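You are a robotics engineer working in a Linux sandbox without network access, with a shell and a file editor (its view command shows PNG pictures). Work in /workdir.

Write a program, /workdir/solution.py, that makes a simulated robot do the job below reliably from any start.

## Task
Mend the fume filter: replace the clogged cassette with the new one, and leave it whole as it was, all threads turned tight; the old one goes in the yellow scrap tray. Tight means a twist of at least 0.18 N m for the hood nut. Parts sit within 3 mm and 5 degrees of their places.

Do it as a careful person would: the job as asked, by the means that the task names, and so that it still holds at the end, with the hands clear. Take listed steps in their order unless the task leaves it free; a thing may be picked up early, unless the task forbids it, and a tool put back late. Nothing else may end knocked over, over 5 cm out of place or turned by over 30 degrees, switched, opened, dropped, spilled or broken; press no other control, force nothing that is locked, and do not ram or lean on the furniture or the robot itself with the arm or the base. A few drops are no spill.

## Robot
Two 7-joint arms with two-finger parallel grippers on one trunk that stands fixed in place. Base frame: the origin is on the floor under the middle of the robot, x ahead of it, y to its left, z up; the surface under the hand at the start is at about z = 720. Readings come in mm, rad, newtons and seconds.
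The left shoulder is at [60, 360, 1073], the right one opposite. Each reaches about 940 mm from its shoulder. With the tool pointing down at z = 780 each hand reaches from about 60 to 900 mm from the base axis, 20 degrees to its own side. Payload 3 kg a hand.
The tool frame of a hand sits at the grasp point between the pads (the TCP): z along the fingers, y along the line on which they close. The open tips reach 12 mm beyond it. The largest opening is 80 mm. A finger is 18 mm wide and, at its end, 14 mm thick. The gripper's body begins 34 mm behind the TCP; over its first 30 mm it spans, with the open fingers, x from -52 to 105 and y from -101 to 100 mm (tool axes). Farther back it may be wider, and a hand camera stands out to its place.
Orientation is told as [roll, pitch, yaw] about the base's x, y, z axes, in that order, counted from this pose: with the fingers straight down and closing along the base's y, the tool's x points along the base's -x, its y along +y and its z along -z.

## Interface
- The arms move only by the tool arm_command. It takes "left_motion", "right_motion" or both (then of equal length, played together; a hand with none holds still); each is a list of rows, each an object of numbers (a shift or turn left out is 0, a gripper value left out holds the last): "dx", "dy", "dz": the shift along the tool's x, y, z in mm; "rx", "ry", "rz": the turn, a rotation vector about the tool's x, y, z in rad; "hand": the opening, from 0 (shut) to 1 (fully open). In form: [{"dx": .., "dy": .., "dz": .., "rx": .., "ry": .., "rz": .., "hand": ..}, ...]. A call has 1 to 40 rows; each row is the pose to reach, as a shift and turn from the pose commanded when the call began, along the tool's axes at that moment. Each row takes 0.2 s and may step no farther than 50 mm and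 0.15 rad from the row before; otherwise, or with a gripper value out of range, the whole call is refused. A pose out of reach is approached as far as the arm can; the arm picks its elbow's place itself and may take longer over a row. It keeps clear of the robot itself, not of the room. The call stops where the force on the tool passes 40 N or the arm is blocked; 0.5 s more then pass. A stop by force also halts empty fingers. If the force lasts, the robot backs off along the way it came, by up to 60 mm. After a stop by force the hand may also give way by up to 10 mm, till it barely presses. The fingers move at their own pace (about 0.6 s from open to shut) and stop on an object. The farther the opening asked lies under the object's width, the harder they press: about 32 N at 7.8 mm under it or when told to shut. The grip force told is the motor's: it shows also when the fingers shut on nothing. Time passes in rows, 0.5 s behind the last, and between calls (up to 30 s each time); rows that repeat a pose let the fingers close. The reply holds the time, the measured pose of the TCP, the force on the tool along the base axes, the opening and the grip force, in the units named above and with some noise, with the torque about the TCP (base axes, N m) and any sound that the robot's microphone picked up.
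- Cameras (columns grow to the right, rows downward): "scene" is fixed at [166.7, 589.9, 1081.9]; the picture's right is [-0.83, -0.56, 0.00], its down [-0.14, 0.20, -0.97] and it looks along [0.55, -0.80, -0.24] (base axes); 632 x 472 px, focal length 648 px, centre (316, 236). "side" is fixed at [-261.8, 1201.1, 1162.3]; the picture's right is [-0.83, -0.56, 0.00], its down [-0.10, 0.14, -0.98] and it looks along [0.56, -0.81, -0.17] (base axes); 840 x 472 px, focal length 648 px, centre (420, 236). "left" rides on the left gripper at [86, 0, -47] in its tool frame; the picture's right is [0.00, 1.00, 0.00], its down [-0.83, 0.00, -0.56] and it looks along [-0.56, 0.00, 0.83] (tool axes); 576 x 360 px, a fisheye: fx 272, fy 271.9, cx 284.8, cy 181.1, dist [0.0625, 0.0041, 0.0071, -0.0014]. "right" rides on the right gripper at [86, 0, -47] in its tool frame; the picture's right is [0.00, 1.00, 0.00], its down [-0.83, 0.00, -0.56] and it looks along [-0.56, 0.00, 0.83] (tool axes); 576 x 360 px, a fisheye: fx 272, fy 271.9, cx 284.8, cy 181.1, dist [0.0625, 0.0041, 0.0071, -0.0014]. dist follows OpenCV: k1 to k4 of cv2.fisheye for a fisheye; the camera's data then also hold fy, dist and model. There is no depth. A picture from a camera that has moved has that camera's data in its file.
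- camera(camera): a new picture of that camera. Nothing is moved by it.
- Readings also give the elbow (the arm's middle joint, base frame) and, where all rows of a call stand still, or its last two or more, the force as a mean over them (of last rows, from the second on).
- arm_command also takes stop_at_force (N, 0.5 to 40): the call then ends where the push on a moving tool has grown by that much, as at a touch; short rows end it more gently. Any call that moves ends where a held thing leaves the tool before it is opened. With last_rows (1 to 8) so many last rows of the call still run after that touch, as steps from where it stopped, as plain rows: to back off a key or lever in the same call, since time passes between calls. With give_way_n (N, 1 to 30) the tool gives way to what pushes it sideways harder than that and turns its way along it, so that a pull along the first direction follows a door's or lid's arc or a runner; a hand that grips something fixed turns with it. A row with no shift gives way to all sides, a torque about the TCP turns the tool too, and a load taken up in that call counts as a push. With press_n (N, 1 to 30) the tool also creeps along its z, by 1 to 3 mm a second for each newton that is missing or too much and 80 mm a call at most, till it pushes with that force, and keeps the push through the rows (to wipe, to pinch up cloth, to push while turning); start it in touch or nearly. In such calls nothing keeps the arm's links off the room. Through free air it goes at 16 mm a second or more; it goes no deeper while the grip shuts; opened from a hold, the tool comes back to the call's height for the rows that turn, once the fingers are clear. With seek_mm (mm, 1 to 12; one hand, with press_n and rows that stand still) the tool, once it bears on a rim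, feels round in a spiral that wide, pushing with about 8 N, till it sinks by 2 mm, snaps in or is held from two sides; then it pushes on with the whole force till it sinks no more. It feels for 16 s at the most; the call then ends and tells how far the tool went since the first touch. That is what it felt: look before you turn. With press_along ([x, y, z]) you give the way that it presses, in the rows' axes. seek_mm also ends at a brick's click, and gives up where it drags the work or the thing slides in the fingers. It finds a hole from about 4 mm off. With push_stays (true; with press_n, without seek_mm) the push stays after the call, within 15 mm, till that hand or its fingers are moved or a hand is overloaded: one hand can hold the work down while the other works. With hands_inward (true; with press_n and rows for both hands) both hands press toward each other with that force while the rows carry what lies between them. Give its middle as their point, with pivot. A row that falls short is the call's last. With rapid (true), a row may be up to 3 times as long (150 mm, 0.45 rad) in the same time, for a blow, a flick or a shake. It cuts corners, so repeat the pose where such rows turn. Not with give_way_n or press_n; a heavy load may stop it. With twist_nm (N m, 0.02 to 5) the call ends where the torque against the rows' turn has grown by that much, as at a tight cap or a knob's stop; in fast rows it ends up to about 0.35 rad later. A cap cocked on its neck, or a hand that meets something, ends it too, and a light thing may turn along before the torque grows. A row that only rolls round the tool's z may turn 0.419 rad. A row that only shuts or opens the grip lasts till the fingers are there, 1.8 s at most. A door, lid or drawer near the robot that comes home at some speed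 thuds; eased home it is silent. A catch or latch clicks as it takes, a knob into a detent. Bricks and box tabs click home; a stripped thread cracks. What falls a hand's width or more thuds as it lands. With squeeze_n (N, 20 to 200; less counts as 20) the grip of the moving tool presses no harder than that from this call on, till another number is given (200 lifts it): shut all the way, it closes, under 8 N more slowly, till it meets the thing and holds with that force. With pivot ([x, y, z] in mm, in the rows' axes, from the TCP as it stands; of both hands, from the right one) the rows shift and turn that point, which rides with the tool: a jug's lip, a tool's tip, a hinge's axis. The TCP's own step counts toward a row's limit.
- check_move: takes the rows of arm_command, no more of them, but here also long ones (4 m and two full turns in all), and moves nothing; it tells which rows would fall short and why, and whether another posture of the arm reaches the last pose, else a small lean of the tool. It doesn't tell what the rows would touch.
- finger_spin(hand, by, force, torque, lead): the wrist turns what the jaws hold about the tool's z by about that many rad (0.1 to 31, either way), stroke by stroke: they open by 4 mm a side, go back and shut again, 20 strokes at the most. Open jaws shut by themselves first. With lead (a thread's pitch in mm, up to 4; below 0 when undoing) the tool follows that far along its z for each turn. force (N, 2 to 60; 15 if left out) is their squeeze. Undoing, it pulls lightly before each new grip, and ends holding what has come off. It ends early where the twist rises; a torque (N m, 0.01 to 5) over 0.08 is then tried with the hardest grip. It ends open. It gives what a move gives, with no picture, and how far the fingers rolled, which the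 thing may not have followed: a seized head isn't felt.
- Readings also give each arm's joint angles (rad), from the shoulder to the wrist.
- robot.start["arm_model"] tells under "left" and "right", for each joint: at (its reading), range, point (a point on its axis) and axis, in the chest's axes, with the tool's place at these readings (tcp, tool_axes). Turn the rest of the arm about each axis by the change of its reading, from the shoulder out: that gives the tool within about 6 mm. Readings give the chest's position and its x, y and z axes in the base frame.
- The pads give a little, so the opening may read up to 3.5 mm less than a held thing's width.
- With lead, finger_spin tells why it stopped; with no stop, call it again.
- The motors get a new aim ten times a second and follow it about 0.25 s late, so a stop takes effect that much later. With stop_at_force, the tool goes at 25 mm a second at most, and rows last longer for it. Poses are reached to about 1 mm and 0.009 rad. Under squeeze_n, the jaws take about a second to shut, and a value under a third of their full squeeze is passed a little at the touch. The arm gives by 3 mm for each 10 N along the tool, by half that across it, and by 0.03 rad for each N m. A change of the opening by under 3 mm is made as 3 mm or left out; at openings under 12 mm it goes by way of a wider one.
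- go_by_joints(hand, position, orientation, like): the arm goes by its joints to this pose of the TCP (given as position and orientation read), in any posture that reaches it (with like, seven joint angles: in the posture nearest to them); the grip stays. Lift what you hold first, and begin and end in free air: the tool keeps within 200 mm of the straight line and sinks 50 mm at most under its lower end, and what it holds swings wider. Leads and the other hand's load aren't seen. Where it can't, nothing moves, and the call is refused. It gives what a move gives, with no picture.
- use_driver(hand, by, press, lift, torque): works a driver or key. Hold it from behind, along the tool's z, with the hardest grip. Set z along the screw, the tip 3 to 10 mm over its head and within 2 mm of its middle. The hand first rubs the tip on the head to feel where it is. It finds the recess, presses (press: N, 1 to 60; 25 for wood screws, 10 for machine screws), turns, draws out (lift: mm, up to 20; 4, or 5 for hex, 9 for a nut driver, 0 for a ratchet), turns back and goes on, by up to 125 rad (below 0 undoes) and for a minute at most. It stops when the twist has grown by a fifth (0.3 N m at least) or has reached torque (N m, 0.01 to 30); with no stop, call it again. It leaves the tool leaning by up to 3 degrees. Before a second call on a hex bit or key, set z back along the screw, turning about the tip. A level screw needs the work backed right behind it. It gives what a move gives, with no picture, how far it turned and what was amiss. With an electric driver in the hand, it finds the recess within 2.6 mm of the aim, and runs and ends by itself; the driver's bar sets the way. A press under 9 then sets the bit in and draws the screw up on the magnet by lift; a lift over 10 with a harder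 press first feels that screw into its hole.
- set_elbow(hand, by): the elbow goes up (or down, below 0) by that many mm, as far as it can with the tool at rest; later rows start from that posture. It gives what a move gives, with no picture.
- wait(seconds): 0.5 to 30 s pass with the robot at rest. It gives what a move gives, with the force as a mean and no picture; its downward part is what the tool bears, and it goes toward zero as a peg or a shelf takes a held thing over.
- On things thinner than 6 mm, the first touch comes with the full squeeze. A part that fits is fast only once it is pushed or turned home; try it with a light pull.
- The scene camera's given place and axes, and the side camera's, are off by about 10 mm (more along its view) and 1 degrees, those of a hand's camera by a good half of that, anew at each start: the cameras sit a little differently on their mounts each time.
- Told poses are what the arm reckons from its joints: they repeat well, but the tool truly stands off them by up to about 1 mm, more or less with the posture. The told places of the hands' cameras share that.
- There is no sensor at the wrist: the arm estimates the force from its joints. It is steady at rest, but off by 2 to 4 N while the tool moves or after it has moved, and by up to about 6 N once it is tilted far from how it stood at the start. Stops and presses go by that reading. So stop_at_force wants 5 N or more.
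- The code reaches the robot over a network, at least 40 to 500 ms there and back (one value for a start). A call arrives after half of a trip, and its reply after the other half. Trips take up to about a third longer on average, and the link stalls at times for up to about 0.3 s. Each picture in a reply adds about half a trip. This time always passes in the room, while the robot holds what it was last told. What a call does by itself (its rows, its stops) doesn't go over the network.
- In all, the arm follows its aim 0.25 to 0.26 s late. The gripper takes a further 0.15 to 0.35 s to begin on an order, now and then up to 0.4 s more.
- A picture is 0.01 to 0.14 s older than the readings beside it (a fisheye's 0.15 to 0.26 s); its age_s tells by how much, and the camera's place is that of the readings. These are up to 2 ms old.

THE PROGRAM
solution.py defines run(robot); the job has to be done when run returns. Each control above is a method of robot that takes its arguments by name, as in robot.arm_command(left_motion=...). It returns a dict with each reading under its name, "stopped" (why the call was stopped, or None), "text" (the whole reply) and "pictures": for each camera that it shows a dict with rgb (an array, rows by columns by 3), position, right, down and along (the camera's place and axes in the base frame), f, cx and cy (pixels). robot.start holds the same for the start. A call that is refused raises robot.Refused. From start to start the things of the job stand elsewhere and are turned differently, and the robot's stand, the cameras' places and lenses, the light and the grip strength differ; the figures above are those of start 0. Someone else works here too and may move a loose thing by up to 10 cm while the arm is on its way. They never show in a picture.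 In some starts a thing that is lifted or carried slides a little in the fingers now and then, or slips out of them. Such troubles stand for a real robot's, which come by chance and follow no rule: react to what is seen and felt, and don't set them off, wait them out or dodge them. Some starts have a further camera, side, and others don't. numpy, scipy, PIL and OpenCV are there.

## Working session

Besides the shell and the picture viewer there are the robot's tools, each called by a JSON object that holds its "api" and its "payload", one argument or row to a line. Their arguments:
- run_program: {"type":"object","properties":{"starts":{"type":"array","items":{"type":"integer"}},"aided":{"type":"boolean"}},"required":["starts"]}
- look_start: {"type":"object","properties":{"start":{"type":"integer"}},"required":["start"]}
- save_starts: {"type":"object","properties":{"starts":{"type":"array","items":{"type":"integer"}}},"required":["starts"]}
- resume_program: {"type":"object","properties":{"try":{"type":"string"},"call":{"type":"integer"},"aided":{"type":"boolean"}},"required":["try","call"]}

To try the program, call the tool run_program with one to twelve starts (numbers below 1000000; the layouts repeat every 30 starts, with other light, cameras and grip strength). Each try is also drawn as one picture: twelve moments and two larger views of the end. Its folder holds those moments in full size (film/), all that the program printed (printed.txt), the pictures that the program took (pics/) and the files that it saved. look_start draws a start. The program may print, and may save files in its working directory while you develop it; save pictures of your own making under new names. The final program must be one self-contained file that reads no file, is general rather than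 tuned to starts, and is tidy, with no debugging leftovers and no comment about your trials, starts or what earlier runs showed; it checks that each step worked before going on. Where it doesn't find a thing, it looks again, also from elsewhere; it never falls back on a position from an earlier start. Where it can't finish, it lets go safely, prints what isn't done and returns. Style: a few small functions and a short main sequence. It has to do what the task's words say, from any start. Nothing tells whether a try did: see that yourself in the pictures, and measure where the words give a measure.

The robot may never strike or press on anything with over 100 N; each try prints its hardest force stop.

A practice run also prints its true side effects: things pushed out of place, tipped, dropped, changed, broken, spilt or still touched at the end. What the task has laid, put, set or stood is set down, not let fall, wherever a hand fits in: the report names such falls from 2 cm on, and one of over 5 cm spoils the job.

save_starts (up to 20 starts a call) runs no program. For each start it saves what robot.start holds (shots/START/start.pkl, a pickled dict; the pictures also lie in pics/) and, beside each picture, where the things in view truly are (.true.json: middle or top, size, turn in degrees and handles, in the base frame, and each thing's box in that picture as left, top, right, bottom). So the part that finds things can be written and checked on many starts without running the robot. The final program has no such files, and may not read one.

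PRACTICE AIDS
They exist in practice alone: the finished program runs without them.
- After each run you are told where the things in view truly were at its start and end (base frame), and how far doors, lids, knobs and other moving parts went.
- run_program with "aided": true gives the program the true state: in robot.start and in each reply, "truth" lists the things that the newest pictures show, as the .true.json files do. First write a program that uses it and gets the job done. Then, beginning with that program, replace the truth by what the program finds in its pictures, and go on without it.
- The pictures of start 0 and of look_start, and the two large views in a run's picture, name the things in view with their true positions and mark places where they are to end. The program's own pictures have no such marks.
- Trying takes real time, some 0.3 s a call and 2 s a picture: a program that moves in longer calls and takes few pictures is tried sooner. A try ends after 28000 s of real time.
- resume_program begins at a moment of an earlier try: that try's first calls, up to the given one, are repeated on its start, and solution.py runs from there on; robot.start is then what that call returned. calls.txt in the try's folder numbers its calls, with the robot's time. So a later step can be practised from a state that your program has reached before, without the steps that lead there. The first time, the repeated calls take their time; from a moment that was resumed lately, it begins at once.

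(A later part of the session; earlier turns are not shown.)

View /workdir/v/a.png

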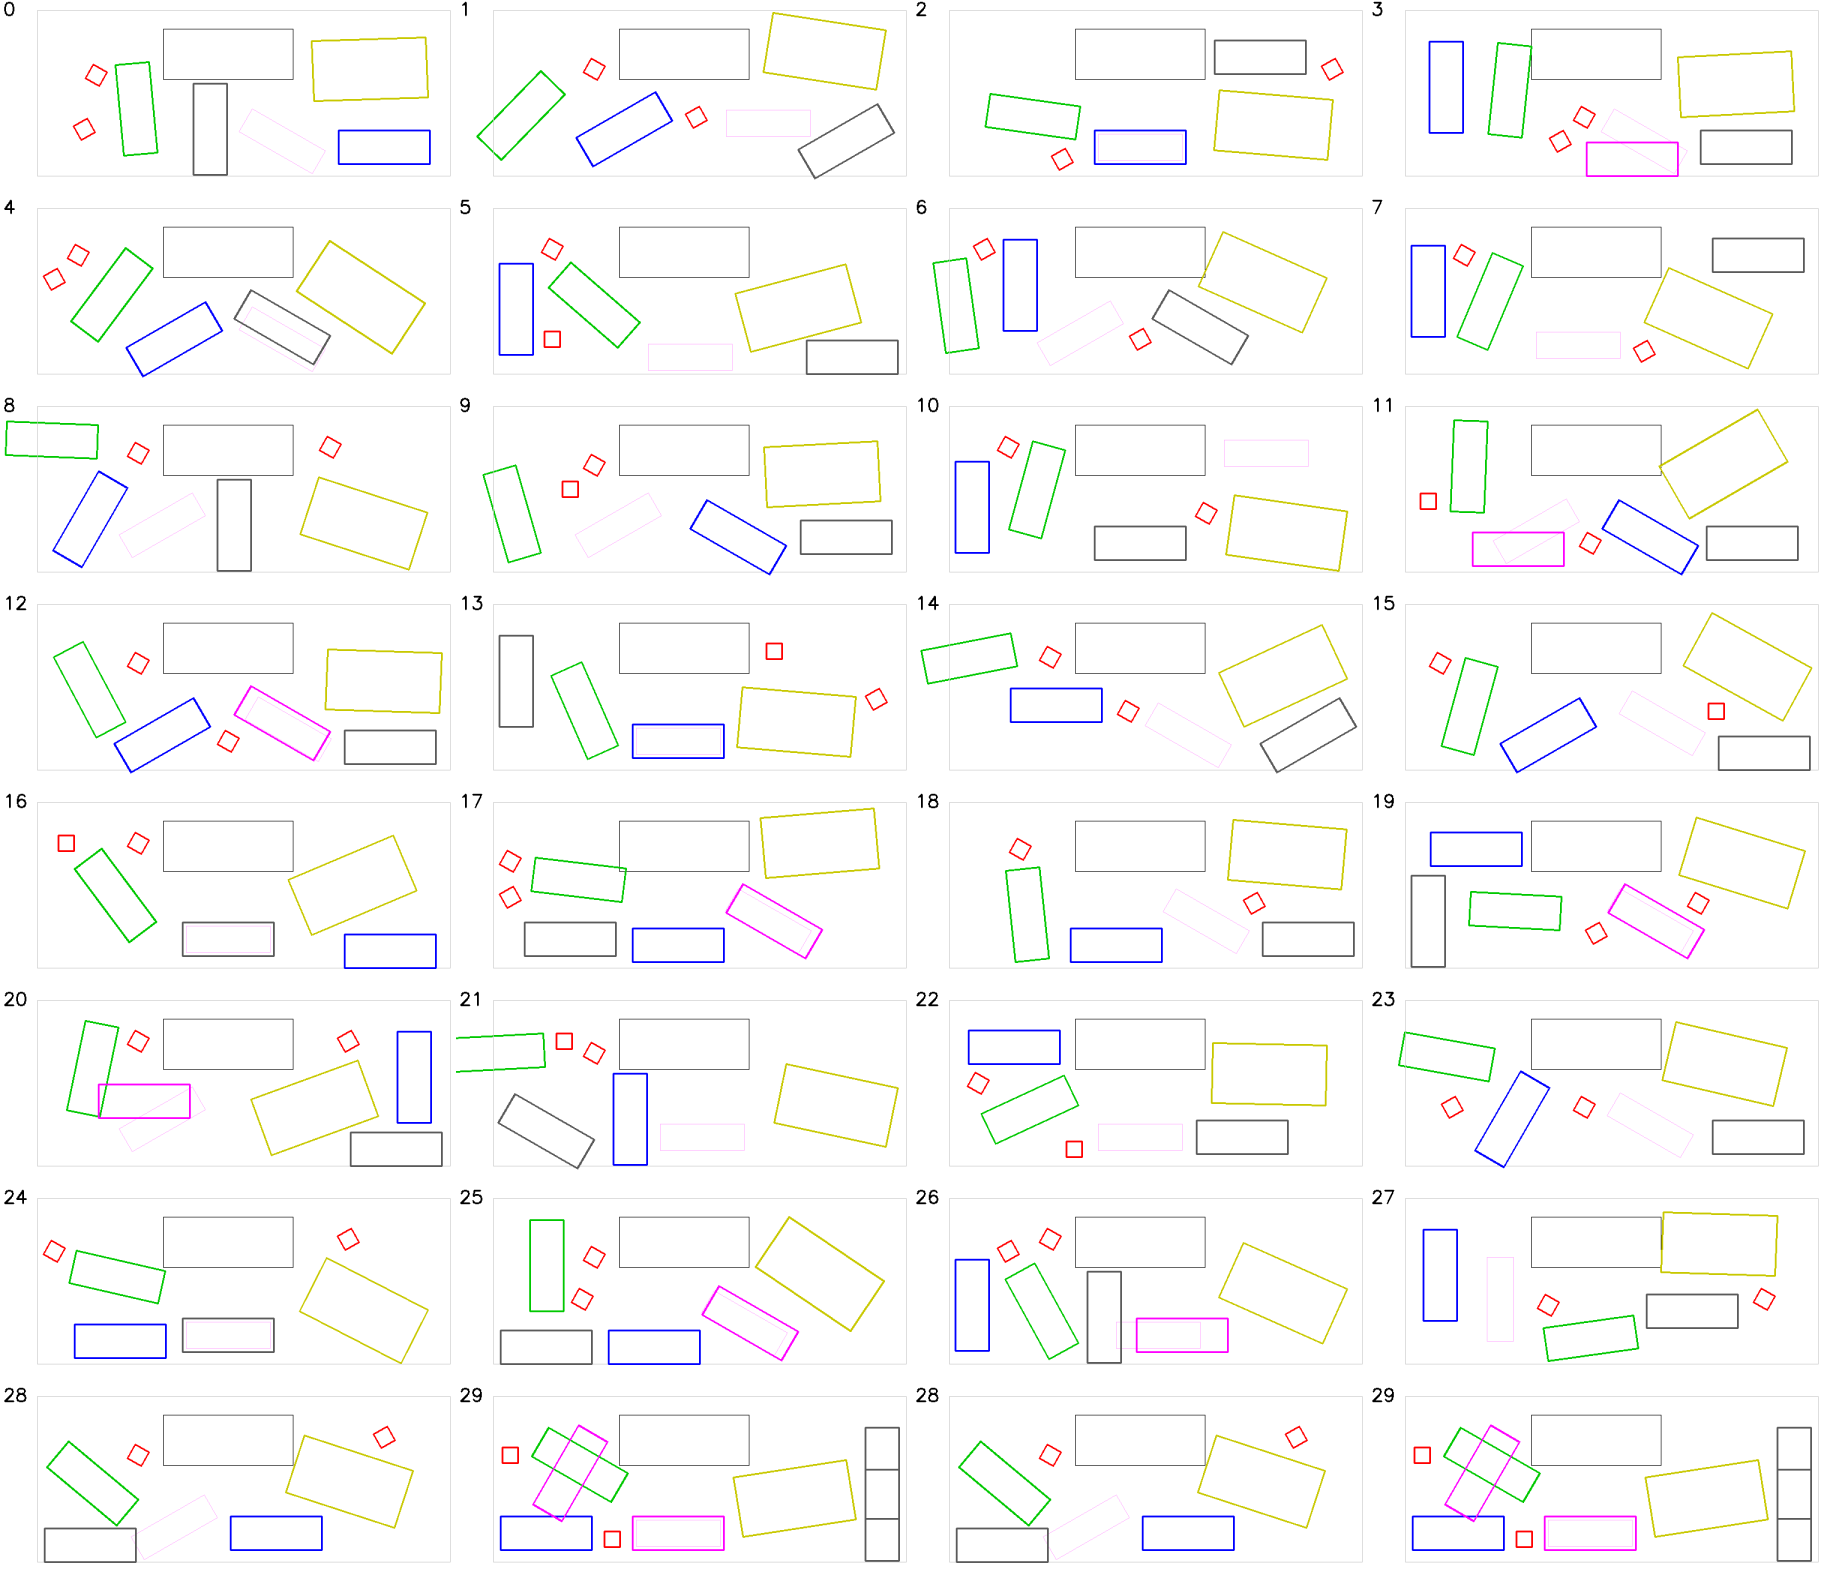

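```bash
cd /workdir && ls && cat build.sh && wc -l src/*.py && cat src/a_shapes.py
```

```text
build.sh
dev
m.py
mont.py
ov.py
pics
runs
shots
solution.py
src
start0
t1.py
t10.py
t2.py
t3.py
t4.py
t5.py
t6.py
t7.py
t8.py
t9.py
v
#!/bin/bash
cat src/a_shapes.py src/b_vision.py src/c_arm.py src/d_job.py > src/all.py
if [ "$1" = dev ]; then cat src/all.py dev/hooks.py > solution.py; else cp src/all.py solution.py; fi
python3 -c "import ast;ast.parse(open('solution.py').read())"
  150 src/a_shapes.py
  741 src/all.py
  125 src/b_vision.py
  109 src/c_arm.py
  357 src/d_job.py
 1482 total
"""Mend the fume filter: swap the clogged cassette for the new one and close it up tight.

Units are mm, rad and N. A pose is a 4x4 matrix in the base frame. A thing's frame lies in the
middle of its top face, x along its length; a hand's frame lies at the TCP, x the way that its
camera looks, z up.
"""
from dataclasses import dataclass

import cv2
import numpy as np
from scipy.optimize import least_squares
from scipy.spatial.transform import Rotation

TABLE = 720.0
TRAVEL = TABLE + 180  # a hand at this height carries its load over the filter
ROD = 66.0            # each rod's distance from the middle of the filter
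ROD_TOP = TABLE + 126
HOVER = 55.0          # how far over its grip the hand takes a last look
MAT = np.array([[-360, -25], [310, 210]])  # corners of the mat, from the filter: to the left, to the front
LOOKOUTS = [(0, 130), (220, 130), (-220, 130), (130, 10), (-130, 10)]  # likewise
TWIST = 0.4           # N m as the wrist reads it; its own friction takes up to 0.2 of that
TRIES = 10


class Mishap(Exception):
    """A step went wrong and is worth another try."""


class Stuck(Exception):
    """The job cannot go on."""


# ---------------------------------------------------------------- poses

def pose(x=0.0, y=0.0, z=0.0, yaw=0.0):
    c, s = np.cos(yaw), np.sin(yaw)
    return np.array([[c, -s, 0, x], [s, c, 0, y], [0, 0, 1, z], [0, 0, 0, 1.0]])


def nudge(step):
    """The poses (..., 4, 4) for shifts and rotation vectors (..., 6)."""
    step = np.asarray(step, float)
    out = np.zeros(step.shape[:-1] + (4, 4))
    out[..., :3, :3] = Rotation.from_rotvec(step[..., 3:]).as_matrix()
    out[..., :3, 3], out[..., 3, 3] = step[..., :3], 1
    return out


def step_between(start, end):
    """The shift and rotation vector from one pose to another, in the axes of the first."""
    change = np.linalg.inv(start) @ end
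    return np.r_[change[:3, 3], Rotation.from_matrix(change[:3, :3]).as_rotvec()]


def apply(frame, points):
    return points @ np.swapaxes(frame[..., :3, :3], -1, -2) + frame[..., None, :3, 3]


def heading(frame):
    return np.arctan2(frame[..., 1, 0], frame[..., 0, 0])


def wrap(angle):
    return (angle + np.pi) % (2 * np.pi) - np.pi


def raised(frame, by):
    return pose(z=by) @ frame


def level(frame, z):
    return pose(*frame[:2, 3], z, heading(frame))


def apart(a, b):
    return np.linalg.norm(a[..., :2, 3] - b[..., :2, 3], axis=-1)


# ---------------------------------------------------------------- shapes

def outline(half_x, half_y, corner, x=0.0, z=0.0, spacing=3.0):
    """Points and outward normals (n, 6) round a rectangle with rounded corners."""
    half = np.array([half_x, half_y])
    u, v = (np.linspace(-h, h, int(2 * h / spacing) + 2) for h in half)
    rim = np.array([(a, b) for a in u for b in v if abs(a) == half_x or abs(b) == half_y])
    core = np.clip(rim, corner - half, half - corner)
    normal = (rim - core) / np.linalg.norm(rim - core, axis=1, keepdims=True)
    flat = np.zeros((len(rim), 1))
    return np.hstack([core + corner * normal + [x, 0], flat + z, normal, flat])


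def cutout(*shape, **where):
    return outline(*shape, **where) * [1, 1, 1, -1, -1, -1]


def plate_edges(window):
    body, ears = outline(58, 28, 4), outline(76, 11, 9, spacing=2)
    holes = [cutout(3.5, 3.5, 3.5, x=x, spacing=1) for x in (-ROD, ROD)]
    return np.vstack([body[abs(body[:, 1]) > 13], ears[abs(ears[:, 0]) > 60], *holes, window])


@dataclass
class Kind:
    edges: np.ndarray      # the sharp edges of its top
    face: np.ndarray       # points of its top that show its colour
    tint: tuple            # the shares of red, green and blue there
    half: tuple            # half its length and width
    thick: float           # from its top face down to its foot
    tall: float = 0.0      # what stands above its top face
    light: float = 0.2     # its least brightness, as a multiple of the mat's
    turns: int = 2         # how many ways round it looks the same
    width: float = 0.0     # where it is gripped
    grip_z: float = 0.0    # the TCP's height over its top face in a grip
    offsets: tuple = (0,)  # how far ahead of the TCP its middle may lie, the best first

    def ways_round(self):
        return np.array([pose(yaw=2 * np.pi * i / self.turns) for i in range(self.turns)])

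    def grips(self):
        """The hand's poses in the thing's frame, and what speaks against each."""
        grips = [way @ pose(-offset, 0, self.grip_z) for offset in self.offsets for way in self.ways_round()]
        return np.array(grips), np.repeat(self.offsets, self.turns) / 3


def cassette(tint, light=0.2):
    return Kind(plate_edges(cutout(53, 23, 0.5)), outline(55.5, 25.5, 2), tint, (76, 28), 20,
                light=light, width=56, grip_z=-1, offsets=(4, 12, 20))


GREY, RED = (1 / 3, 1 / 3, 1 / 3), (0.66, 0.17, 0.17)
NEW = cassette(GREY, light=1.6)
FLEECE = cassette((0.17, 0.25, 0.58))
CLOGGED = cassette((0.45, 0.33, 0.22))
HOOD = Kind(plate_edges(cutout(15, 15, 15, z=26, spacing=2)), outline(54, 24, 4), GREY, (76, 28), 8,
            tall=26, width=35, grip_z=15)
NUT = Kind(np.vstack([outline(12.3, 12.3, 12.3), cutout(3, 3, 3, spacing=0.75)]), outline(8, 8, 8), RED,
           (13, 13), 15, turns=12, width=25.3)
TRAY = Kind(outline(95, 50, 6), outline(88, 43, 6), (0.54, 0.41, 0.05), (95, 50), 25)
BOTH_NUTS = Kind(np.vstack([outline(12.3, 12.3, 12.3, x=x) for x in (-ROD, ROD)]),
                 np.vstack([outline(8, 8, 8, x=x) for x in (-ROD, ROD)]), RED, (79, 13), 15)


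@dataclass(eq=False)
class Thing:
    name: str
    kind: Kind
    seat: np.ndarray = None  # its place in the filter's frame
    pose: np.ndarray = None  # where it was last seen or felt
    screwed: bool = False
```

```bash
cd /workdir && cat src/b_vision.py
```

```text
# ---------------------------------------------------------------- seeing

class View:
    """A hand camera's picture; mount is the correction of the camera's told place."""

    def __init__(self, picture, mount=np.zeros(6)):
        self.picture = picture
        told = np.eye(4)
        told[:3] = np.column_stack([picture[k] for k in ("right", "down", "along", "position")])
        self.camera = told @ nudge(mount)

    def project(self, points):
        lens = self.picture
        ray = (points - self.camera[:3, 3]) @ self.camera[:3, :3]
        radius = np.hypot(ray[..., 0], ray[..., 1]) + 1e-9
        angle = np.arctan2(radius, ray[..., 2])
        bent = angle * np.polyval([*lens["dist"][::-1], 1], angle ** 2) / radius
        return ray[..., :2] * bent[..., None] * [lens["f"], lens["fy"]] + [lens["cx"], lens["cy"]]

    def sample(self, points):
        """The colours at a grid of points (n, m, 3); NaN outside the picture."""
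        image = cv2.GaussianBlur(self.picture["rgb"].astype(np.float32), (0, 0), 0.6)
        pixels = self.project(points).astype(np.float32)
        return cv2.remap(image, pixels, None, cv2.INTER_LINEAR, borderValue=(np.nan,) * 3)

    def from_above(self, centre, span, cell):
        """A level grid of points round centre, rows along x, and the colours there."""
        steps = np.arange(-span, span + cell / 2, cell)
        grid = centre + np.stack(np.broadcast_arrays(steps[:, None], steps, 0), -1)
        return grid, self.sample(grid)


def likeness(view, colours, kind):
    """How much each colour is the kind's own, with the bulk of the picture taken as grey."""
    pixels = view.picture["rgb"].reshape(-1, 3).astype(float)
    plain = pixels[np.ptp(pixels, axis=1) <= 0.35 * pixels.max(1)]
    colours = np.nan_to_num(colours / (np.median(plain, axis=0) + 1)) + 1e-3
    off = np.linalg.norm(colours / colours.sum(-1, keepdims=True) - kind.tint, axis=-1)
    return np.exp(-(off / 0.16) ** 2) * np.clip(4 * colours.mean(-1) / kind.light - 3, 0, 1)


def edge_field(colours, cell):
    """Each pixel's edge strength (0 to 1), with twice its direction as the phase."""
    shade = cv2.GaussianBlur(np.log(colours + 15), (0, 0), 0.8)
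    along_x, along_y = np.gradient(shade, cell, axis=(0, 1))
    field = np.nan_to_num(((along_x + 1j * along_y) ** 2).mean(-1))
    return field / (abs(field) + 0.025 ** 2)


def gather(image, points, weights, cell):
    """For each pixel, the weighted mean of the image at these offsets from it."""
    index = np.round(points[:, :2] / cell).astype(int)
    size = abs(index).max()
    kernel = np.zeros((2 * size + 1,) * 2, np.float32)
    np.add.at(kernel, tuple((index + size).T), weights / len(points))
    return cv2.filter2D(image.astype(np.float32), -1, kernel, borderType=cv2.BORDER_CONSTANT)


def search(view, kind, near, span, taken=()):
    """The kind's best match within span of a level pose and off the taken ones: (score, pose)."""
    cell = 1.0 if kind is NUT else 2.0
    grid, colours = view.from_above(near[:3, 3], span + kind.half[0] + 30, cell)
    field, like = edge_field(colours, cell), likeness(view, colours, kind)
    allowed = np.linalg.norm(grid - near[:3, 3], axis=-1) <= span
    for other in taken:
        allowed &= np.linalg.norm(grid - other[:3, 3], axis=-1) > 20
    edges, best = kind.edges[kind.edges[:, 2] == 0], (0.0, near)
    for yaw in heading(near) + np.radians([0] if kind is NUT else np.arange(-90, 90, 3)):
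        rim, face = (apply(pose(yaw=yaw), points[:, :3]) for points in (edges, kind.face))
        phase = 2 * (np.arctan2(edges[:, 4], edges[:, 3]) + yaw)
        match = gather(field.real, rim, np.cos(phase), cell) + gather(field.imag, rim, np.sin(phase), cell)
        match *= gather(like, face, 1.0, cell) * allowed
        if match.max() > best[0]:
            best = match.max(), pose(*grid.reshape(-1, 3)[match.argmax()], yaw)
    return best


def edge_scores(view, edges, poses, probe):
    """For each pose, how well its edges part one even colour from others (0 to 1)."""
    inner, outer = (np.log(view.sample(apply(poses, edges[:, :3] + side * probe * edges[:, 3:])) + 15)
                    for side in (-1, 1))
    seen = np.isfinite(inner)
    own = np.where(seen, inner, 0).sum(1, keepdims=True) / (seen.sum(1, keepdims=True) + 1e-9)
    step, stray = abs(inner - outer).mean(-1), abs(inner - own).mean(-1)
    return np.nan_to_num(step / (step + 0.2) * np.exp(-(stray / 0.6) ** 2)).mean(-1)


def refine(view, edges, guess, doubt, finest=0.5):
    """The pose near guess whose edges fit best, given the doubt in each axis: (score, pose)."""
    random = np.random.default_rng(0)
    mean, scatter = np.zeros(6), np.diag(doubt) ** 2
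    for probe in np.geomspace(min(0.7 * doubt[0], 2.5), finest, 16):
        steps = random.multivariate_normal(mean, scatter, 500, check_valid="ignore")
        best = steps[np.argsort(-edge_scores(view, edges, guess @ nudge(steps), probe))[:30]]
        scatter = 0.6 * (best - mean).T @ (best - mean) / len(best) + 0.2 * scatter
        mean = best.mean(0)
    found = guess @ nudge(mean)
    return edge_scores(view, edges, found[None], 1.2)[0], found


def detect(view, kind, places, span, taken=()):
    """The pose of a thing of this kind near one of the places, or None."""
    score, found = max((search(view, kind, near, span, taken) for near in places), key=lambda hit: hit[0])
    if score < 0.3:
        return None
    return refine(view, kind.edges, found, [2, 2, 0, 0, 0, 0 if kind is NUT else 0.03])[1]


def fit_mount(sightings, guess):
    """A camera's mount and the filter's pose from sightings (picture, nut's seat, pixel)."""
    def misses(unknown):
        filter_pose = guess @ nudge([*unknown[6:8], 0, 0, 0, unknown[8]])
        out = [unknown[:3] / 5, unknown[3:6] / 0.012]
        for picture, seat, pixel in sightings:
            nut = (filter_pose @ seat)[:3, 3]
            mm_per_pixel = np.linalg.norm(nut - picture["position"]) / picture["f"]
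            out.append((View(picture, unknown[:6]).project(nut) - pixel) * mm_per_pixel / 0.4)
        return np.concatenate(out)

    fit = least_squares(misses, np.zeros(9), loss="cauchy", x_scale=[1, 1, 1, .01, .01, .01, 1, 1, .01])
    if len(sightings) < 7 or np.median(abs(fit.fun[6:])) > 2:
        raise Stuck("the filter's nuts could not be made out")
    return fit.x[:6], guess @ nudge([*fit.x[6:8], 0, 0, 0, fit.x[8]])
```

```bash
cd /workdir && cat src/c_arm.py
```

```text
# ---------------------------------------------------------------- moving

class Arm:
    TOOL_AXES = np.array([-1, 1, -1, -1, 1, -1])  # from a hand's frame to the rows' axes
    WRIST_MIDDLE = -0.785

    def __init__(self, robot, side):
        self.robot, self.side = robot, side
        self.sign = 1 if side == "left" else -1
        self.shoulder = pose(60, 360 * self.sign)
        self.rest = pose(380, 350 * self.sign, TABLE + 380)
        self.mount = np.zeros(6)
        self.filter = None  # the filter's pose on the table, as this arm reckons it
        self.load = None    # the thing in the fingers
        self.hold = None    # its pose in the hand's frame
        self.read(robot.start)

    def read(self, reply):
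        self.pose = pose(*reply[f"{self.side}_position"])
        self.pose[:3, :3] = Rotation.from_euler("xyz", reply[f"{self.side}_orientation"]).as_matrix()
        self.wrist = reply[f"{self.side}_joint angles"][6]
        self.width = reply[f"{self.side}_grip_width"]
        self.stopped = reply["stopped"]
        if self.load:
            self.load.pose = self.pose @ self.hold
        return reply

    def command(self, rows, **options):
        self.read(self.robot.arm_command(**{f"{self.side}_motion": rows}, **options))
        if self.load and abs(self.width - self.load.kind.width) > 8:
            name, self.load = self.load.name, None
            raise Mishap(f"the {name} slipped out of the fingers")

    def view(self):
        self.robot.wait(seconds=0.5)
        return View(self.read(self.robot.camera(camera=self.side))["pictures"][self.side], self.mount)

    def wrist_for(self, hands, near=WRIST_MIDDLE):
        """The last joint's angle at these poses, taken within half a turn of near."""
        offset = hands[..., :2, 3] - self.shoulder[:2, 3]
        return near + wrap(self.sign * (heading(hands) - np.arctan2(offset[..., 1], offset[..., 0])) - near)

    def spare(self, hands):
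        """What these poses leave of the arm's reach and of its wrist's turn, in mm."""
        stretch = np.hypot(apart(hands, self.shoulder) - 88, hands[..., 2, 3] - 866)
        return np.minimum(720 - stretch, 50 * (2.6 - abs(self.wrist_for(hands) - self.WRIST_MIDDLE)))

    def within_reach(self, hand):
        while self.spare(hand) < 25 and apart(hand, self.shoulder) > 600:
            hand = pose(*(0.02 * (self.shoulder - hand)[:2, 3]), 5) @ hand
        return hand

    def way_to(self, goal, step):
        """Poses along a straight line, turning the way round that the wrist allows."""
        start, end = (np.r_[p[:3, 3], Rotation.from_matrix(p[:3, :3]).as_euler("xyz")] for p in (self.pose, goal))
        roll = self.sign * (self.wrist_for(goal) - self.wrist_for(self.pose, self.wrist))
        end[5] = start[5] + roll + wrap(end[5] - start[5] - roll)
        count = int(max(np.linalg.norm(end[:3] - start[:3]) / step, np.linalg.norm(end[3:] - start[3:]) / 0.12))
        return [nudge([*p[:3], *Rotation.from_euler("xyz", p[3:]).as_rotvec()])
                for p in np.linspace(start, end, count + 2)[1:]]

    def move(self, goal, step=35, **options):
        """Go straight to goal; tells whether something stopped the hand on its way."""
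        way = self.way_to(goal, step)
        for first in range(0, len(way), 24):
            steps = [step_between(self.pose, p) * self.TOOL_AXES for p in way[first:first + 24]]
            self.command([dict(zip(("dx", "dy", "dz", "rx", "ry", "rz"), s.tolist())) for s in steps], **options)
            if self.stopped:
                return True
        return False

    def go(self, goal, step=35):
        if self.move(goal, step) or np.linalg.norm((goal - self.pose)[:3, 3]) > 8:
            raise Mishap(f"the {self.side} hand did not get where it was sent")

    def lower(self, goal, step=3):
        """Go gently down to goal; tells whether it touched something."""
        return self.move(goal, step, stop_at_force=6)

    def rise(self, z=TRAVEL):
        if self.pose[2, 3] < z - 5:
            self.go(raised(self.pose, z - self.pose[2, 3]), 10 if self.load else 25)

    def travel(self, goal):
        """Go to goal, over the top of the filter unless it is close by."""
        step = 25 if self.load else 35
        if apart(self.pose, goal) > 20 or abs(wrap(heading(goal) - heading(self.pose))) > 0.2:
            self.rise()
            if goal[2, 3] < TRAVEL:
                self.go(raised(goal, TRAVEL - goal[2, 3]), step)
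        self.go(goal, step)

    def grip(self, width):
        self.command([{"hand": min(width / 80, 1.0)}] * 2)

    def release(self):
        self.load = None
        self.grip(self.width + 6)

    def seek(self, force, radius):
        """Press straight down and feel round till the load sinks onto what it bears on."""
        down = -self.pose[2, :3] * self.TOOL_AXES[:3]
        self.command([{}] * 2, press_n=force, seek_mm=radius, press_along=down.tolist())

    def spin(self, by, **options):
        self.load = None
        return self.read(self.robot.finger_spin(hand=self.side, by=by, **options))
```

```bash
cd /workdir && cat src/d_job.py
```

```text
# ---------------------------------------------------------------- knowing the bench

def hand_points(opening):
    """Points on the underside of a hand with its fingers that far open."""
    body = [(x, y, 34) for x in (-38, 0, 38) for y in np.linspace(-101, 101, 11)]
    camera = [(x, y, 34) for x in np.linspace(-105, 52, 9) for y in (-20, 20)]
    fingers = [(x, side * (opening / 2 + out), z) for x in (-9, 9) for side in (-1, 1)
               for out, z in ((0, -12), (14, -12), (26, 12))]
    return np.array(body + camera + fingers)


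def gap(points, top, half):
    """The least distance of each set of points from a box that stands on the table."""
    local = apply(np.linalg.inv(top), points)
    return np.maximum((abs(local[..., :2]) - half).max(-1), local[..., 2]).min(-1)


class Bench:
    """The two arms, and what is known of the things before them."""

    def __init__(self, robot):
        self.arms = [Arm(robot, side) for side in ("left", "right")]
        self.filter = pose(700, 0, TABLE, np.pi / 2)  # till it is found, the middle of the arms' reach
        self.nuts = [Thing("hood nut", NUT, pose(x, 0, 133), screwed=True) for x in (ROD, -ROD)]
        self.hood = Thing("inlet hood", HOOD, pose(z=118))
        self.fleece = Thing("fleece cassette", FLEECE, pose(z=110))
        self.clogged = Thing("clogged cassette", CLOGGED, pose(z=90))
        self.new = Thing("new cassette", NEW, pose(z=90))
        self.tray = Thing("scrap tray", TRAY)
        self.booked = {}  # room on the mat that is kept for a thing
        self.things = [*self.nuts, self.hood, self.fleece, self.clogged, self.new, self.tray]

    def use(self, arm):
        """Clear the other arm away."""
        for other in self.arms:
            if other is not arm and apart(other.pose, other.rest) > 20:
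                other.travel(other.rest)
        return arm

    def nearest(self, place):
        return min(self.arms, key=lambda arm: apart(arm.shoulder, place))

    def find(self, arm, kind, places, span, taken=()):
        """Look for a thing near the places from where the hand is, then from all over the mat."""
        found = detect(arm.view(), kind, places, span, taken)
        lookouts = [pose(*(self.filter @ pose(*spot))[:2, 3], TABLE + 350) for spot in LOOKOUTS]
        for lookout in sorted(lookouts, key=lambda p: apart(p, places[0])):
            if found is None:
                self.use(arm).travel(arm.within_reach(lookout))
                found = detect(arm.view(), kind, places, 450, taken)
        return found

    def locate(self, arm, thing, span=130):
        """Bring the thing's pose up to date: it may have been moved, or have fallen."""
        heights = [thing.pose[2, 3], TABLE + thing.kind.thick]
        if thing.seat is not None and apart(thing.pose, self.filter) < 120:
            heights += [TABLE + thing.seat[2, 3], ROD_TOP + thing.kind.thick]
        places = [level(thing.pose, z) for z in set(np.round(heights))]
        taken = [t.pose for t in self.things if t is not thing and t.kind.tint == thing.kind.tint and t.pose is not None]
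        found = self.find(arm, thing.kind, places, span, taken)
        if found is None:
            raise Stuck(f"the {thing.name} is nowhere to be seen")
        thing.pose = found

    def calibrate(self, arm):
        """Sight the two nuts from all round: that gives the camera's true place and the filter's."""
        sightings = []
        for yaw, height, back in ((45, 200, 20), (0, 180, 20), (-45, 200, 20), (-90, 210, 0), (-150, 210, 10), (0, 320, 120)):
            hand = pose(*self.filter[:2, 3], TABLE + height, np.radians(yaw) * arm.sign) @ pose(-back)
            self.use(arm).travel(arm.within_reach(hand))
            view = arm.view()
            for nut in self.nuts:
                found = detect(view, NUT, [self.filter @ nut.seat], 45)
                if found is not None:
                    sightings.append((view.picture, nut.seat, view.project(found[:3, 3])))
        arm.mount, arm.filter = fit_mount(sightings, self.filter)

    def survey(self):
        nuts = self.find(self.arms[1], BOTH_NUTS, [raised(self.filter, 133)], 450)
        if nuts is None:
            raise Stuck("the filter is nowhere to be seen")
        self.filter = level(nuts, TABLE)
        for arm, loose in zip(self.arms[::-1], (self.tray, self.new)):
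            self.calibrate(arm)
            loose.pose = raised(self.filter, loose.kind.thick)
            self.locate(arm, loose, 450)
        self.filter = self.nearest(self.filter).filter
        for thing in (*self.nuts, self.hood, self.fleece, self.clogged):
            thing.pose = self.filter @ thing.seat
        self.book_spots()

    def boxes(self, without):
        loose = [(level(t.pose, t.pose[2, 3] + t.kind.tall), t.kind.half) for t in self.things if t is not without]
        fixed = [(10, (108, 12)), (50, (86, 42)), (126, (76, 28))]
        return loose + [(raised(self.filter, height), half) for height, half in fixed]

    def ease(self, arm, thing, places, grips):
        """The margin of reach and room (mm, 10 will do) for the thing at each place in each grip."""
        hands = places[:, None] @ grips
        points = apply(hands, hand_points(thing.kind.width + 24))
        feet = places[:, None, None, :3, 3] * [1, 1, 0]
        room = [np.where(gap(feet, *box) < 0, np.inf, gap(points, *box)) for box in self.boxes(thing)]
        return np.min([*room, arm.spare(hands)], axis=0).clip(max=10)

    def free_spot(self, thing, arms):
        """The poses of the thing at the best spot of the mat where these arms can handle it."""
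        kind = thing.kind
        spots = np.array([pose(x, y, kind.thick, yaw) for x in np.arange(*MAT[:, 0], 10)
                          for y in np.arange(*MAT[:, 1], 10) for yaw in np.arange(0, 2 * np.pi / kind.turns, np.pi / 6)])
        rims = apply(spots, outline(*kind.half, 1, z=-kind.thick, spacing=20)[:, :3])
        merit = -np.hypot(spots[:, 0, 3] / 50, (spots[:, 1, 3] - 30) / 20)
        on_mat = ((rims[..., :2] >= MAT[0]) & (rims[..., :2] <= MAT[1])).all(axis=(1, 2))
        spots, rims, merit = self.filter @ spots[on_mat], apply(self.filter, rims[on_mat]), merit[on_mat]
        room = np.min([gap(rims, *box) for box in self.boxes(thing)], axis=0)
        if room.max() < 6:
            raise Stuck(f"there is no room for the {thing.name}")
        spots, rims, merit = spots[room >= 6], rims[room >= 6], (merit + room.clip(max=20) / 2)[room >= 6]
        for other, place in self.booked.items():
            if other is not thing:
                merit += 3 * np.minimum(gap(rims, place, other.kind.half), gap(rims, place, (30, other.kind.width / 2 + 26))).clip(max=12)
        for arm in arms:
            merit += 5 * self.ease(arm, thing, spots, kind.grips()[0][:kind.turns]).max(1)
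        return spots[merit.argmax()] @ kind.ways_round()

    def book_spots(self):
        """Keep room for the large parts, first of all at a spot that both arms reach."""
        self.booked = {self.new: self.new.pose}
        self.booked[self.clogged] = self.free_spot(self.clogged, self.arms)[0]
        for thing in (self.fleece, self.hood):
            self.booked[thing] = self.free_spot(thing, [self.nearest(self.filter)])[0]

    def best_way(self, arm, thing, goals):
        """The arm's best way to take the thing to one of the goals: (ease, merit, grip, goal)."""
        grips, cost = thing.kind.grips()
        ease = np.minimum(self.ease(arm, thing, thing.pose[None], grips), self.ease(arm, thing, goals, grips))
        wrists = [abs(arm.wrist_for(places[:, None] @ grips) - arm.WRIST_MIDDLE) for places in (thing.pose[None], goals)]
        merit = ease - cost - sum(wrists) - apart(goals, goals[0])[:, None] / 5
        goal, grip = np.unravel_index(merit.argmax(), merit.shape)
        return ease[goal, grip], merit[goal, grip], grips[grip], goals[goal]

    def plan(self, thing, target):
        """(arm, grip, goal, direct): to target(arm) or, where no one grip spans the way, to the mat."""
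        grips = thing.kind.grips()[0]
        goals = {arm: target(arm) for arm in self.arms}
        ways = {arm: self.best_way(arm, thing, goals[arm]) for arm in self.arms}
        takes = {arm: self.ease(arm, thing, thing.pose[None], grips).max() for arm in self.arms}
        puts = {arm: self.ease(arm, thing, goals[arm], grips).max() for arm in self.arms}
        arm = max(self.arms, key=lambda a: ways[a][1] - (apart(a.shoulder, thing.pose) + apart(a.shoulder, goals[a][0])) / 100)
        if ways[arm][0] >= min(max(takes.values()) - 3, max(puts.values()) - 3, 3):
            return arm, *ways[arm][2:], True
        taker, putter = max(takes, key=takes.get), max(puts, key=puts.get)
        return taker, *self.best_way(taker, thing, self.free_spot(thing, {taker, putter}))[2:], False


# ---------------------------------------------------------------- handling

def unscrew(arm):
    for _ in range(6):
        arm.spin(-31, force=30, lead=-1.0)
        if "come off" in (arm.stopped or ""):
            return
    raise Mishap("a hood nut does not come off")


def tighten(arm, seat):
    """Turn the nut in the fingers down till it bears and a further try hardly moves it."""
    for _ in range(8):
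        rolled = arm.spin(31, force=30, lead=1.0, torque=TWIST)["fingers rolled"]
        if arm.stopped and abs(rolled) < 0.3:
            break
    else:
        raise Mishap("a hood nut does not get tight")
    if arm.pose[2, 3] > seat[2, 3] + 3.5:
        raise Mishap("a hood nut is stuck above the hood")


def reach_for(bench, arm, thing, grip):
    """Look at the thing from just above, then put the open fingers round it."""
    bench.use(arm).travel(raised(thing.pose @ grip, HOVER))
    arm.grip(thing.kind.width + 24)
    expected = thing.pose
    bench.locate(arm, thing)
    change = step_between(expected, thing.pose)
    if np.linalg.norm(change[:3]) > 15 or abs(change[5]) > 0.15:
        raise Mishap(f"the {thing.name} has moved")
    arm.travel(raised(thing.pose @ grip, 30 + thing.kind.tall / 2))
    if arm.lower(thing.pose @ grip, 5):
        raise Mishap(f"something is in the way at the {thing.name}")


def take(bench, arm, thing, grip):
    reach_for(bench, arm, thing, grip)
    arm.grip(0)
    if abs(arm.width - thing.kind.width) > 3.5:
        raise Mishap(f"the fingers missed the {thing.name}")
    if thing.screwed:
        unscrew(arm)
        thing.screwed = False
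    arm.load, arm.hold = thing, np.linalg.inv(grip)
    arm.rise()


def hold_over(arm, place):
    """Bring the load to place, allowing for how it lies in the fingers; returns how far it has slid."""
    kind, before = arm.load.kind, arm.hold
    arm.travel(raised(place, 12) @ np.linalg.inv(before))
    seen = (apply(before, kind.edges[:, :3])[:, 0] < 0) | (kind.edges[:, 2] > 0) | (kind is NUT)
    in_hand = pose(*before[:3, 3])
    edges = np.hstack([apply(pose(yaw=heading(before)), kind.edges[seen, i:i + 3]) for i in (0, 3)])
    doubt = [3, 0.3, 1.5, 0, 0, 0] if kind is NUT else [6, 0.5, 4, 0, 0.08, 0.05 if kind is HOOD else 0.003]
    score, found = refine(arm.view(), edges, arm.pose @ in_hand, doubt, 0.25)
    if score < 0.25:
        return np.inf
    arm.hold = np.linalg.inv(arm.pose) @ found @ pose(yaw=heading(before))
    arm.go(place @ np.linalg.inv(arm.hold), 10)
    slide = step_between(before, arm.hold)
    return np.linalg.norm(slide[:3]) + ROD * np.linalg.norm(slide[3:])


def set_down(bench, arm, goal):
    thing = arm.load
    hold_over(arm, raised(goal, 28))
    arm.lower(raised(goal, -10) @ np.linalg.inv(arm.hold))
    if thing.pose[2, 3] > goal[2, 3] + 7:
        raise Mishap(f"something lies where the {thing.name} was to go")
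    arm.release()
    arm.go(raised(arm.pose, HOVER), 15)
    thing.pose = level(thing.pose, goal[2, 3])
    bench.locate(arm, thing)


def put_in_tray(bench, arm, goal):
    thing = arm.load
    set_down(bench, arm, goal)
    bench.locate(arm, bench.tray)
    ends = apply(np.linalg.inv(bench.tray.pose) @ thing.pose, thing.kind.edges[:, :3])
    if (abs(ends[:, :2]) > TRAY.half).any():
        raise Mishap(f"the {thing.name} is not in the tray")


def meet_rods(arm, goal, force, radius):
    """Lower the load onto the rods and feel it in."""
    thing = arm.load
    if hold_over(arm, level(goal, ROD_TOP + thing.kind.thick + 6)) > 12:
        raise Mishap(f"the {thing.name} has slid in the fingers")
    arm.lower(raised(goal, -3) @ np.linalg.inv(arm.hold), 2)
    if thing.pose[2, 3] > goal[2, 3] + 1.5:
        arm.seek(force, radius)


def put_on_rods(bench, arm, goal):
    thing = arm.load
    meet_rods(arm, goal, 6, 5)
    if thing.pose[2, 3] > goal[2, 3] + 4:
        raise Mishap(f"the {thing.name} does not go down the rods")
    arm.release()
    arm.go(raised(arm.pose, HOVER + 10), 15)
    score, found = refine(arm.view(), thing.kind.edges, goal, [2, 2, 3, 0.02, 0.03, 0.03])
    miss = step_between(goal, found)
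    thing.pose = goal
    if score < 0.35 or np.linalg.norm(miss[:3]) > 3.5 or np.linalg.norm(miss[3:]) > 0.06:
        raise Mishap(f"the {thing.name} is not on its seat")


def screw_on(bench, arm, goal):
    nut = arm.load
    meet_rods(arm, goal, 5, 4)
    arm.move(arm.pose @ pose(yaw=-2), press_n=5)
    if not arm.move(raised(arm.pose, 8), 2, stop_at_force=6):
        raise Mishap("a hood nut has not caught its thread")
    nut.screwed, nut.pose = True, goal
    tighten(arm, goal)
    arm.rise()


def recover(bench, arm, thing):
    """Get the hand free and empty, and see afresh where things are."""
    if arm.load:
        arm.rise()
        set_down(bench, arm, bench.best_way(arm, thing, bench.free_spot(thing, [arm]))[3])
    else:
        arm.grip(max(arm.width + 6, thing.kind.width + 6))
        arm.rise()
        bench.locate(arm, thing)


def bring(bench, thing, target, put):
    """Carry the thing to one of the poses target(arm) and put it there; mend what goes wrong."""
    upset = None
    for _ in range(TRIES):
        try:
            if upset:
                recover(bench, upset, thing)
            upset, grip, goal, direct = bench.plan(thing, target)
            take(bench, upset, thing, grip)
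            (put if direct else set_down)(bench, upset, goal)
            if direct:
                return
            upset = None
        except Mishap as mishap:
            print(f"Trying again: {mishap}.")
    raise Stuck(f"the {thing.name} could not be put in its place")


# ---------------------------------------------------------------- the job

def park(bench, thing):
    bring(bench, thing, lambda arm: bench.free_spot(thing, [arm]), set_down)


def scrap(bench, thing):
    tray = bench.tray
    arm = bench.use(bench.nearest(tray.pose))
    arm.travel(arm.within_reach(pose(*tray.pose[:2, 3], TRAVEL + 20)))
    bench.locate(arm, tray)
    inside = np.array([pose(x, 0, -1) @ way for x in (0, -10, 10) for way in thing.kind.ways_round()])
    bring(bench, thing, lambda arm: tray.pose @ inside, put_in_tray)


def refit(bench, thing):
    ways = thing.kind.ways_round()[:1 if thing in (bench.hood, bench.fleece) else None]
    bring(bench, thing, lambda arm: arm.filter @ thing.seat @ ways, screw_on if thing.kind is NUT else put_on_rods)


def check_tight(bench, nut):
    arm = bench.nearest(nut.pose)
    reach_for(bench, arm, nut, bench.best_way(arm, nut, nut.pose[None])[2])
    tighten(arm, nut.pose)
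    arm.rise()


def clear_away(bench):
    for arm in sorted(bench.arms, key=lambda a: a.pose[2, 3]):
        try:
            if arm.load:
                recover(bench, arm, arm.load)
            arm.rise()
            arm.travel(arm.rest)
        except (Mishap, Stuck) as why:
            print(f"The {arm.side} hand is not clear: {why}.")


def run(robot):
    bench = Bench(robot)
    steps = [(park, thing) for thing in (*bench.nuts, bench.hood, bench.fleece)] + [(scrap, bench.clogged)]
    steps += [(refit, thing) for thing in (bench.new, bench.fleece, bench.hood, *bench.nuts[::-1])]
    steps += [(check_tight, nut) for nut in bench.nuts]
    try:
        bench.survey()
        while steps:
            step, thing = steps[0]
            step(bench, thing)
            steps.pop(0)
    except (Mishap, Stuck, robot.Refused) as why:
        print(f"Stopped: {why}. Not done:", ", ".join(f"{step.__name__} {thing.name}" for step, thing in steps))
    clear_away(bench)
```

```bash
cd /workdir && cat t10.py; sed -n 1,40p t6.py; cat ov.py | head -40
```

```text
# offline planner check on all layouts
import pickle,time,types,sys
from t6 import tr
exec(open('src/all.py').read())
def sim(s,draw):
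    d=pickle.load(open(f'shots/{s}/start.pkl','rb')); T=tr(s); b=Bench(types.SimpleNamespace(start=d))
    b.filter=pose(*T['inlet hood']['centre'][:2],720,np.pi/2)
    for a in b.arms: a.filter=b.filter
    for t in b.things[:5]: t.pose=b.filter@t.seat
    b.new.pose=pose(*T['new cassette']['centre'][:2],740,np.radians(T['new cassette']['yaw'])); b.tray.pose=pose(*T['yellow scrap tray']['centre'][:2],745,np.radians(T['yellow scrap tray']['yaw']))
    b.book_spots(); out=[]; im=np.full((330,760,3),255,np.uint8)
    draw.append(im); cv2.putText(im,str(s),(5,25),0,1,(0,0,0),2)
    def P(p): return np.round(np.stack([380-(p[...,1]-b.filter[1,3]),90-(p[...,0]-b.filter[0,3])],-1)).astype(np.int32)
    def box(T,half,col,th=1): cv2.polylines(im,[P(apply(T,np.array([[1,1,0],[1,-1,0],[-1,-1,0],[-1,1,0]])*[*half,0]))],True,col,th)
    box(b.filter,(108,42),(0,0,0)); box(b.tray.pose,TRAY.half,(0,200,200),2); box(b.new.pose,NEW.half,(0,200,0),2); box(b.filter@pose(-26,65),(344,138),(200,200,200))
    box(b.booked[b.clogged],(70,22),(255,180,255))
    def go(t,target,col=None):
        for i in range(4):
            arm,grip,goal,direct=b.plan(t,target)
            e=(b.ease(arm,t,t.pose[None],grip[None])[0,0],b.ease(arm,t,goal[None],grip[None])[0,0]); off=np.linalg.norm(grip[:2,3])
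            out.append('%s%s%s%s%s'%(t.name.split()[-1][:1].upper() if 'nut' in t.name else t.name[:2],arm.side[0],'' if direct else '*','' if min(e)>9 else '(%.0f,%.0f)'%e,'' if off<5 else '+%d'%off))
            t.pose=goal
            if direct: b.booked.pop(t,None)
            if goal[2,3]<742: box(goal,t.kind.half,col or (255,0,255),2)
            if direct: return
    for t,c in zip(b.things[:4],((0,0,255),(0,0,255),(90,90,90),(255,0,0))): go(t,lambda arm:b.free_spot(t,[arm]),c)
    inside=np.array([pose(x,0,-1)@w for x in (0,-10,10) for w in NEW.ways_round()])
    go(b.clogged,lambda arm:b.tray.pose@inside)
    for t in (b.new,b.fleece,b.hood,*b.nuts[::-1]):
        ways=t.kind.ways_round()[:1 if t in (b.hood,b.fleece) else None]; go(t,lambda arm:arm.filter@t.seat@ways)
    cv2.putText(im,str(s),(5,25),0,1,(0,0,0),2)
    return out
ims=[]
for s in range(30):
    try: print(s,*sim(s,ims),flush=True)
    except Stuck as e: print(s,e)
cv2.imwrite('v/a.png',cv2.resize(np.vstack([np.hstack(ims[i:i+4]) for i in range(0,28,4)]+[np.hstack(ims[28:]*2)]),None,fx=.6,fy=.6,interpolation=cv2.INTER_AREA))
import sys,glob,pickle,json,time; sys.path.insert(0,'dev')
from vis0 import loadpic
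exec(open('src/a_shapes.py').read()+open('src/b_vision.py').read())
def tr(s):
    T={}
    for f in glob.glob(f'shots/{s}/pics/*.true.json'):
        for t in json.load(open(f))['things']:
            if 'centre' in t: T[t['name']]=t
    return T
if __name__=='__main__':
  for s in range(30):
    d=pickle.load(open(f'shots/{s}/start.pkl','rb')); T=tr(s); f=np.array(T['inlet hood']['centre']); out=f'{s:2d} '
    for name,kind,z in (('new cassette',NEW,740),('yellow scrap tray',TRAY,745)):
        for side in ('left','right'):
            v=View(d['pictures'][side]); t0=time.time()
            P,sc=search(v,kind,pose(f[0]-70,f[1],z),420); t1=time.time()
            Q,e=refine(v,kind,P,[2,2,0,0,0,0.03])
            t=T[name]; out+='| %s %.2f %.2f d%4.0f %4.0f a%5.1f '%(side[0],sc,e,*(Q[:2,3]-t['centre'][:2]),(np.degrees(heading(Q))-t['yaw']+90)%180-90)
    print(out,'%.2f %.2f'%(t1-t0,time.time()-t1))
import json,glob,pickle
for s in range(30):
    T={}
    for f in glob.glob(f'shots/{s}/pics/*.true.json'):
        for t in json.load(open(f))['things']:
            if 'centre' in t: T[(t['name'],tuple(t['centre']))]=t
    d=pickle.load(open(f'shots/{s}/start.pkl','rb'))
    print('---',s,list(d['pictures']),d['left_position'],d['right_position'],d['chest position'], d['pictures']['scene']['position'])
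    for (n,c),t in sorted(T.items()):
        if ('rib' in n and 'comb' not in n) or n.split()[0] in ('carbon','fleece'): continue
        print('   ',n,c,t.get('size'),t.get('yaw'),t.get('tilt'),t.get('foot_top_z'))
```

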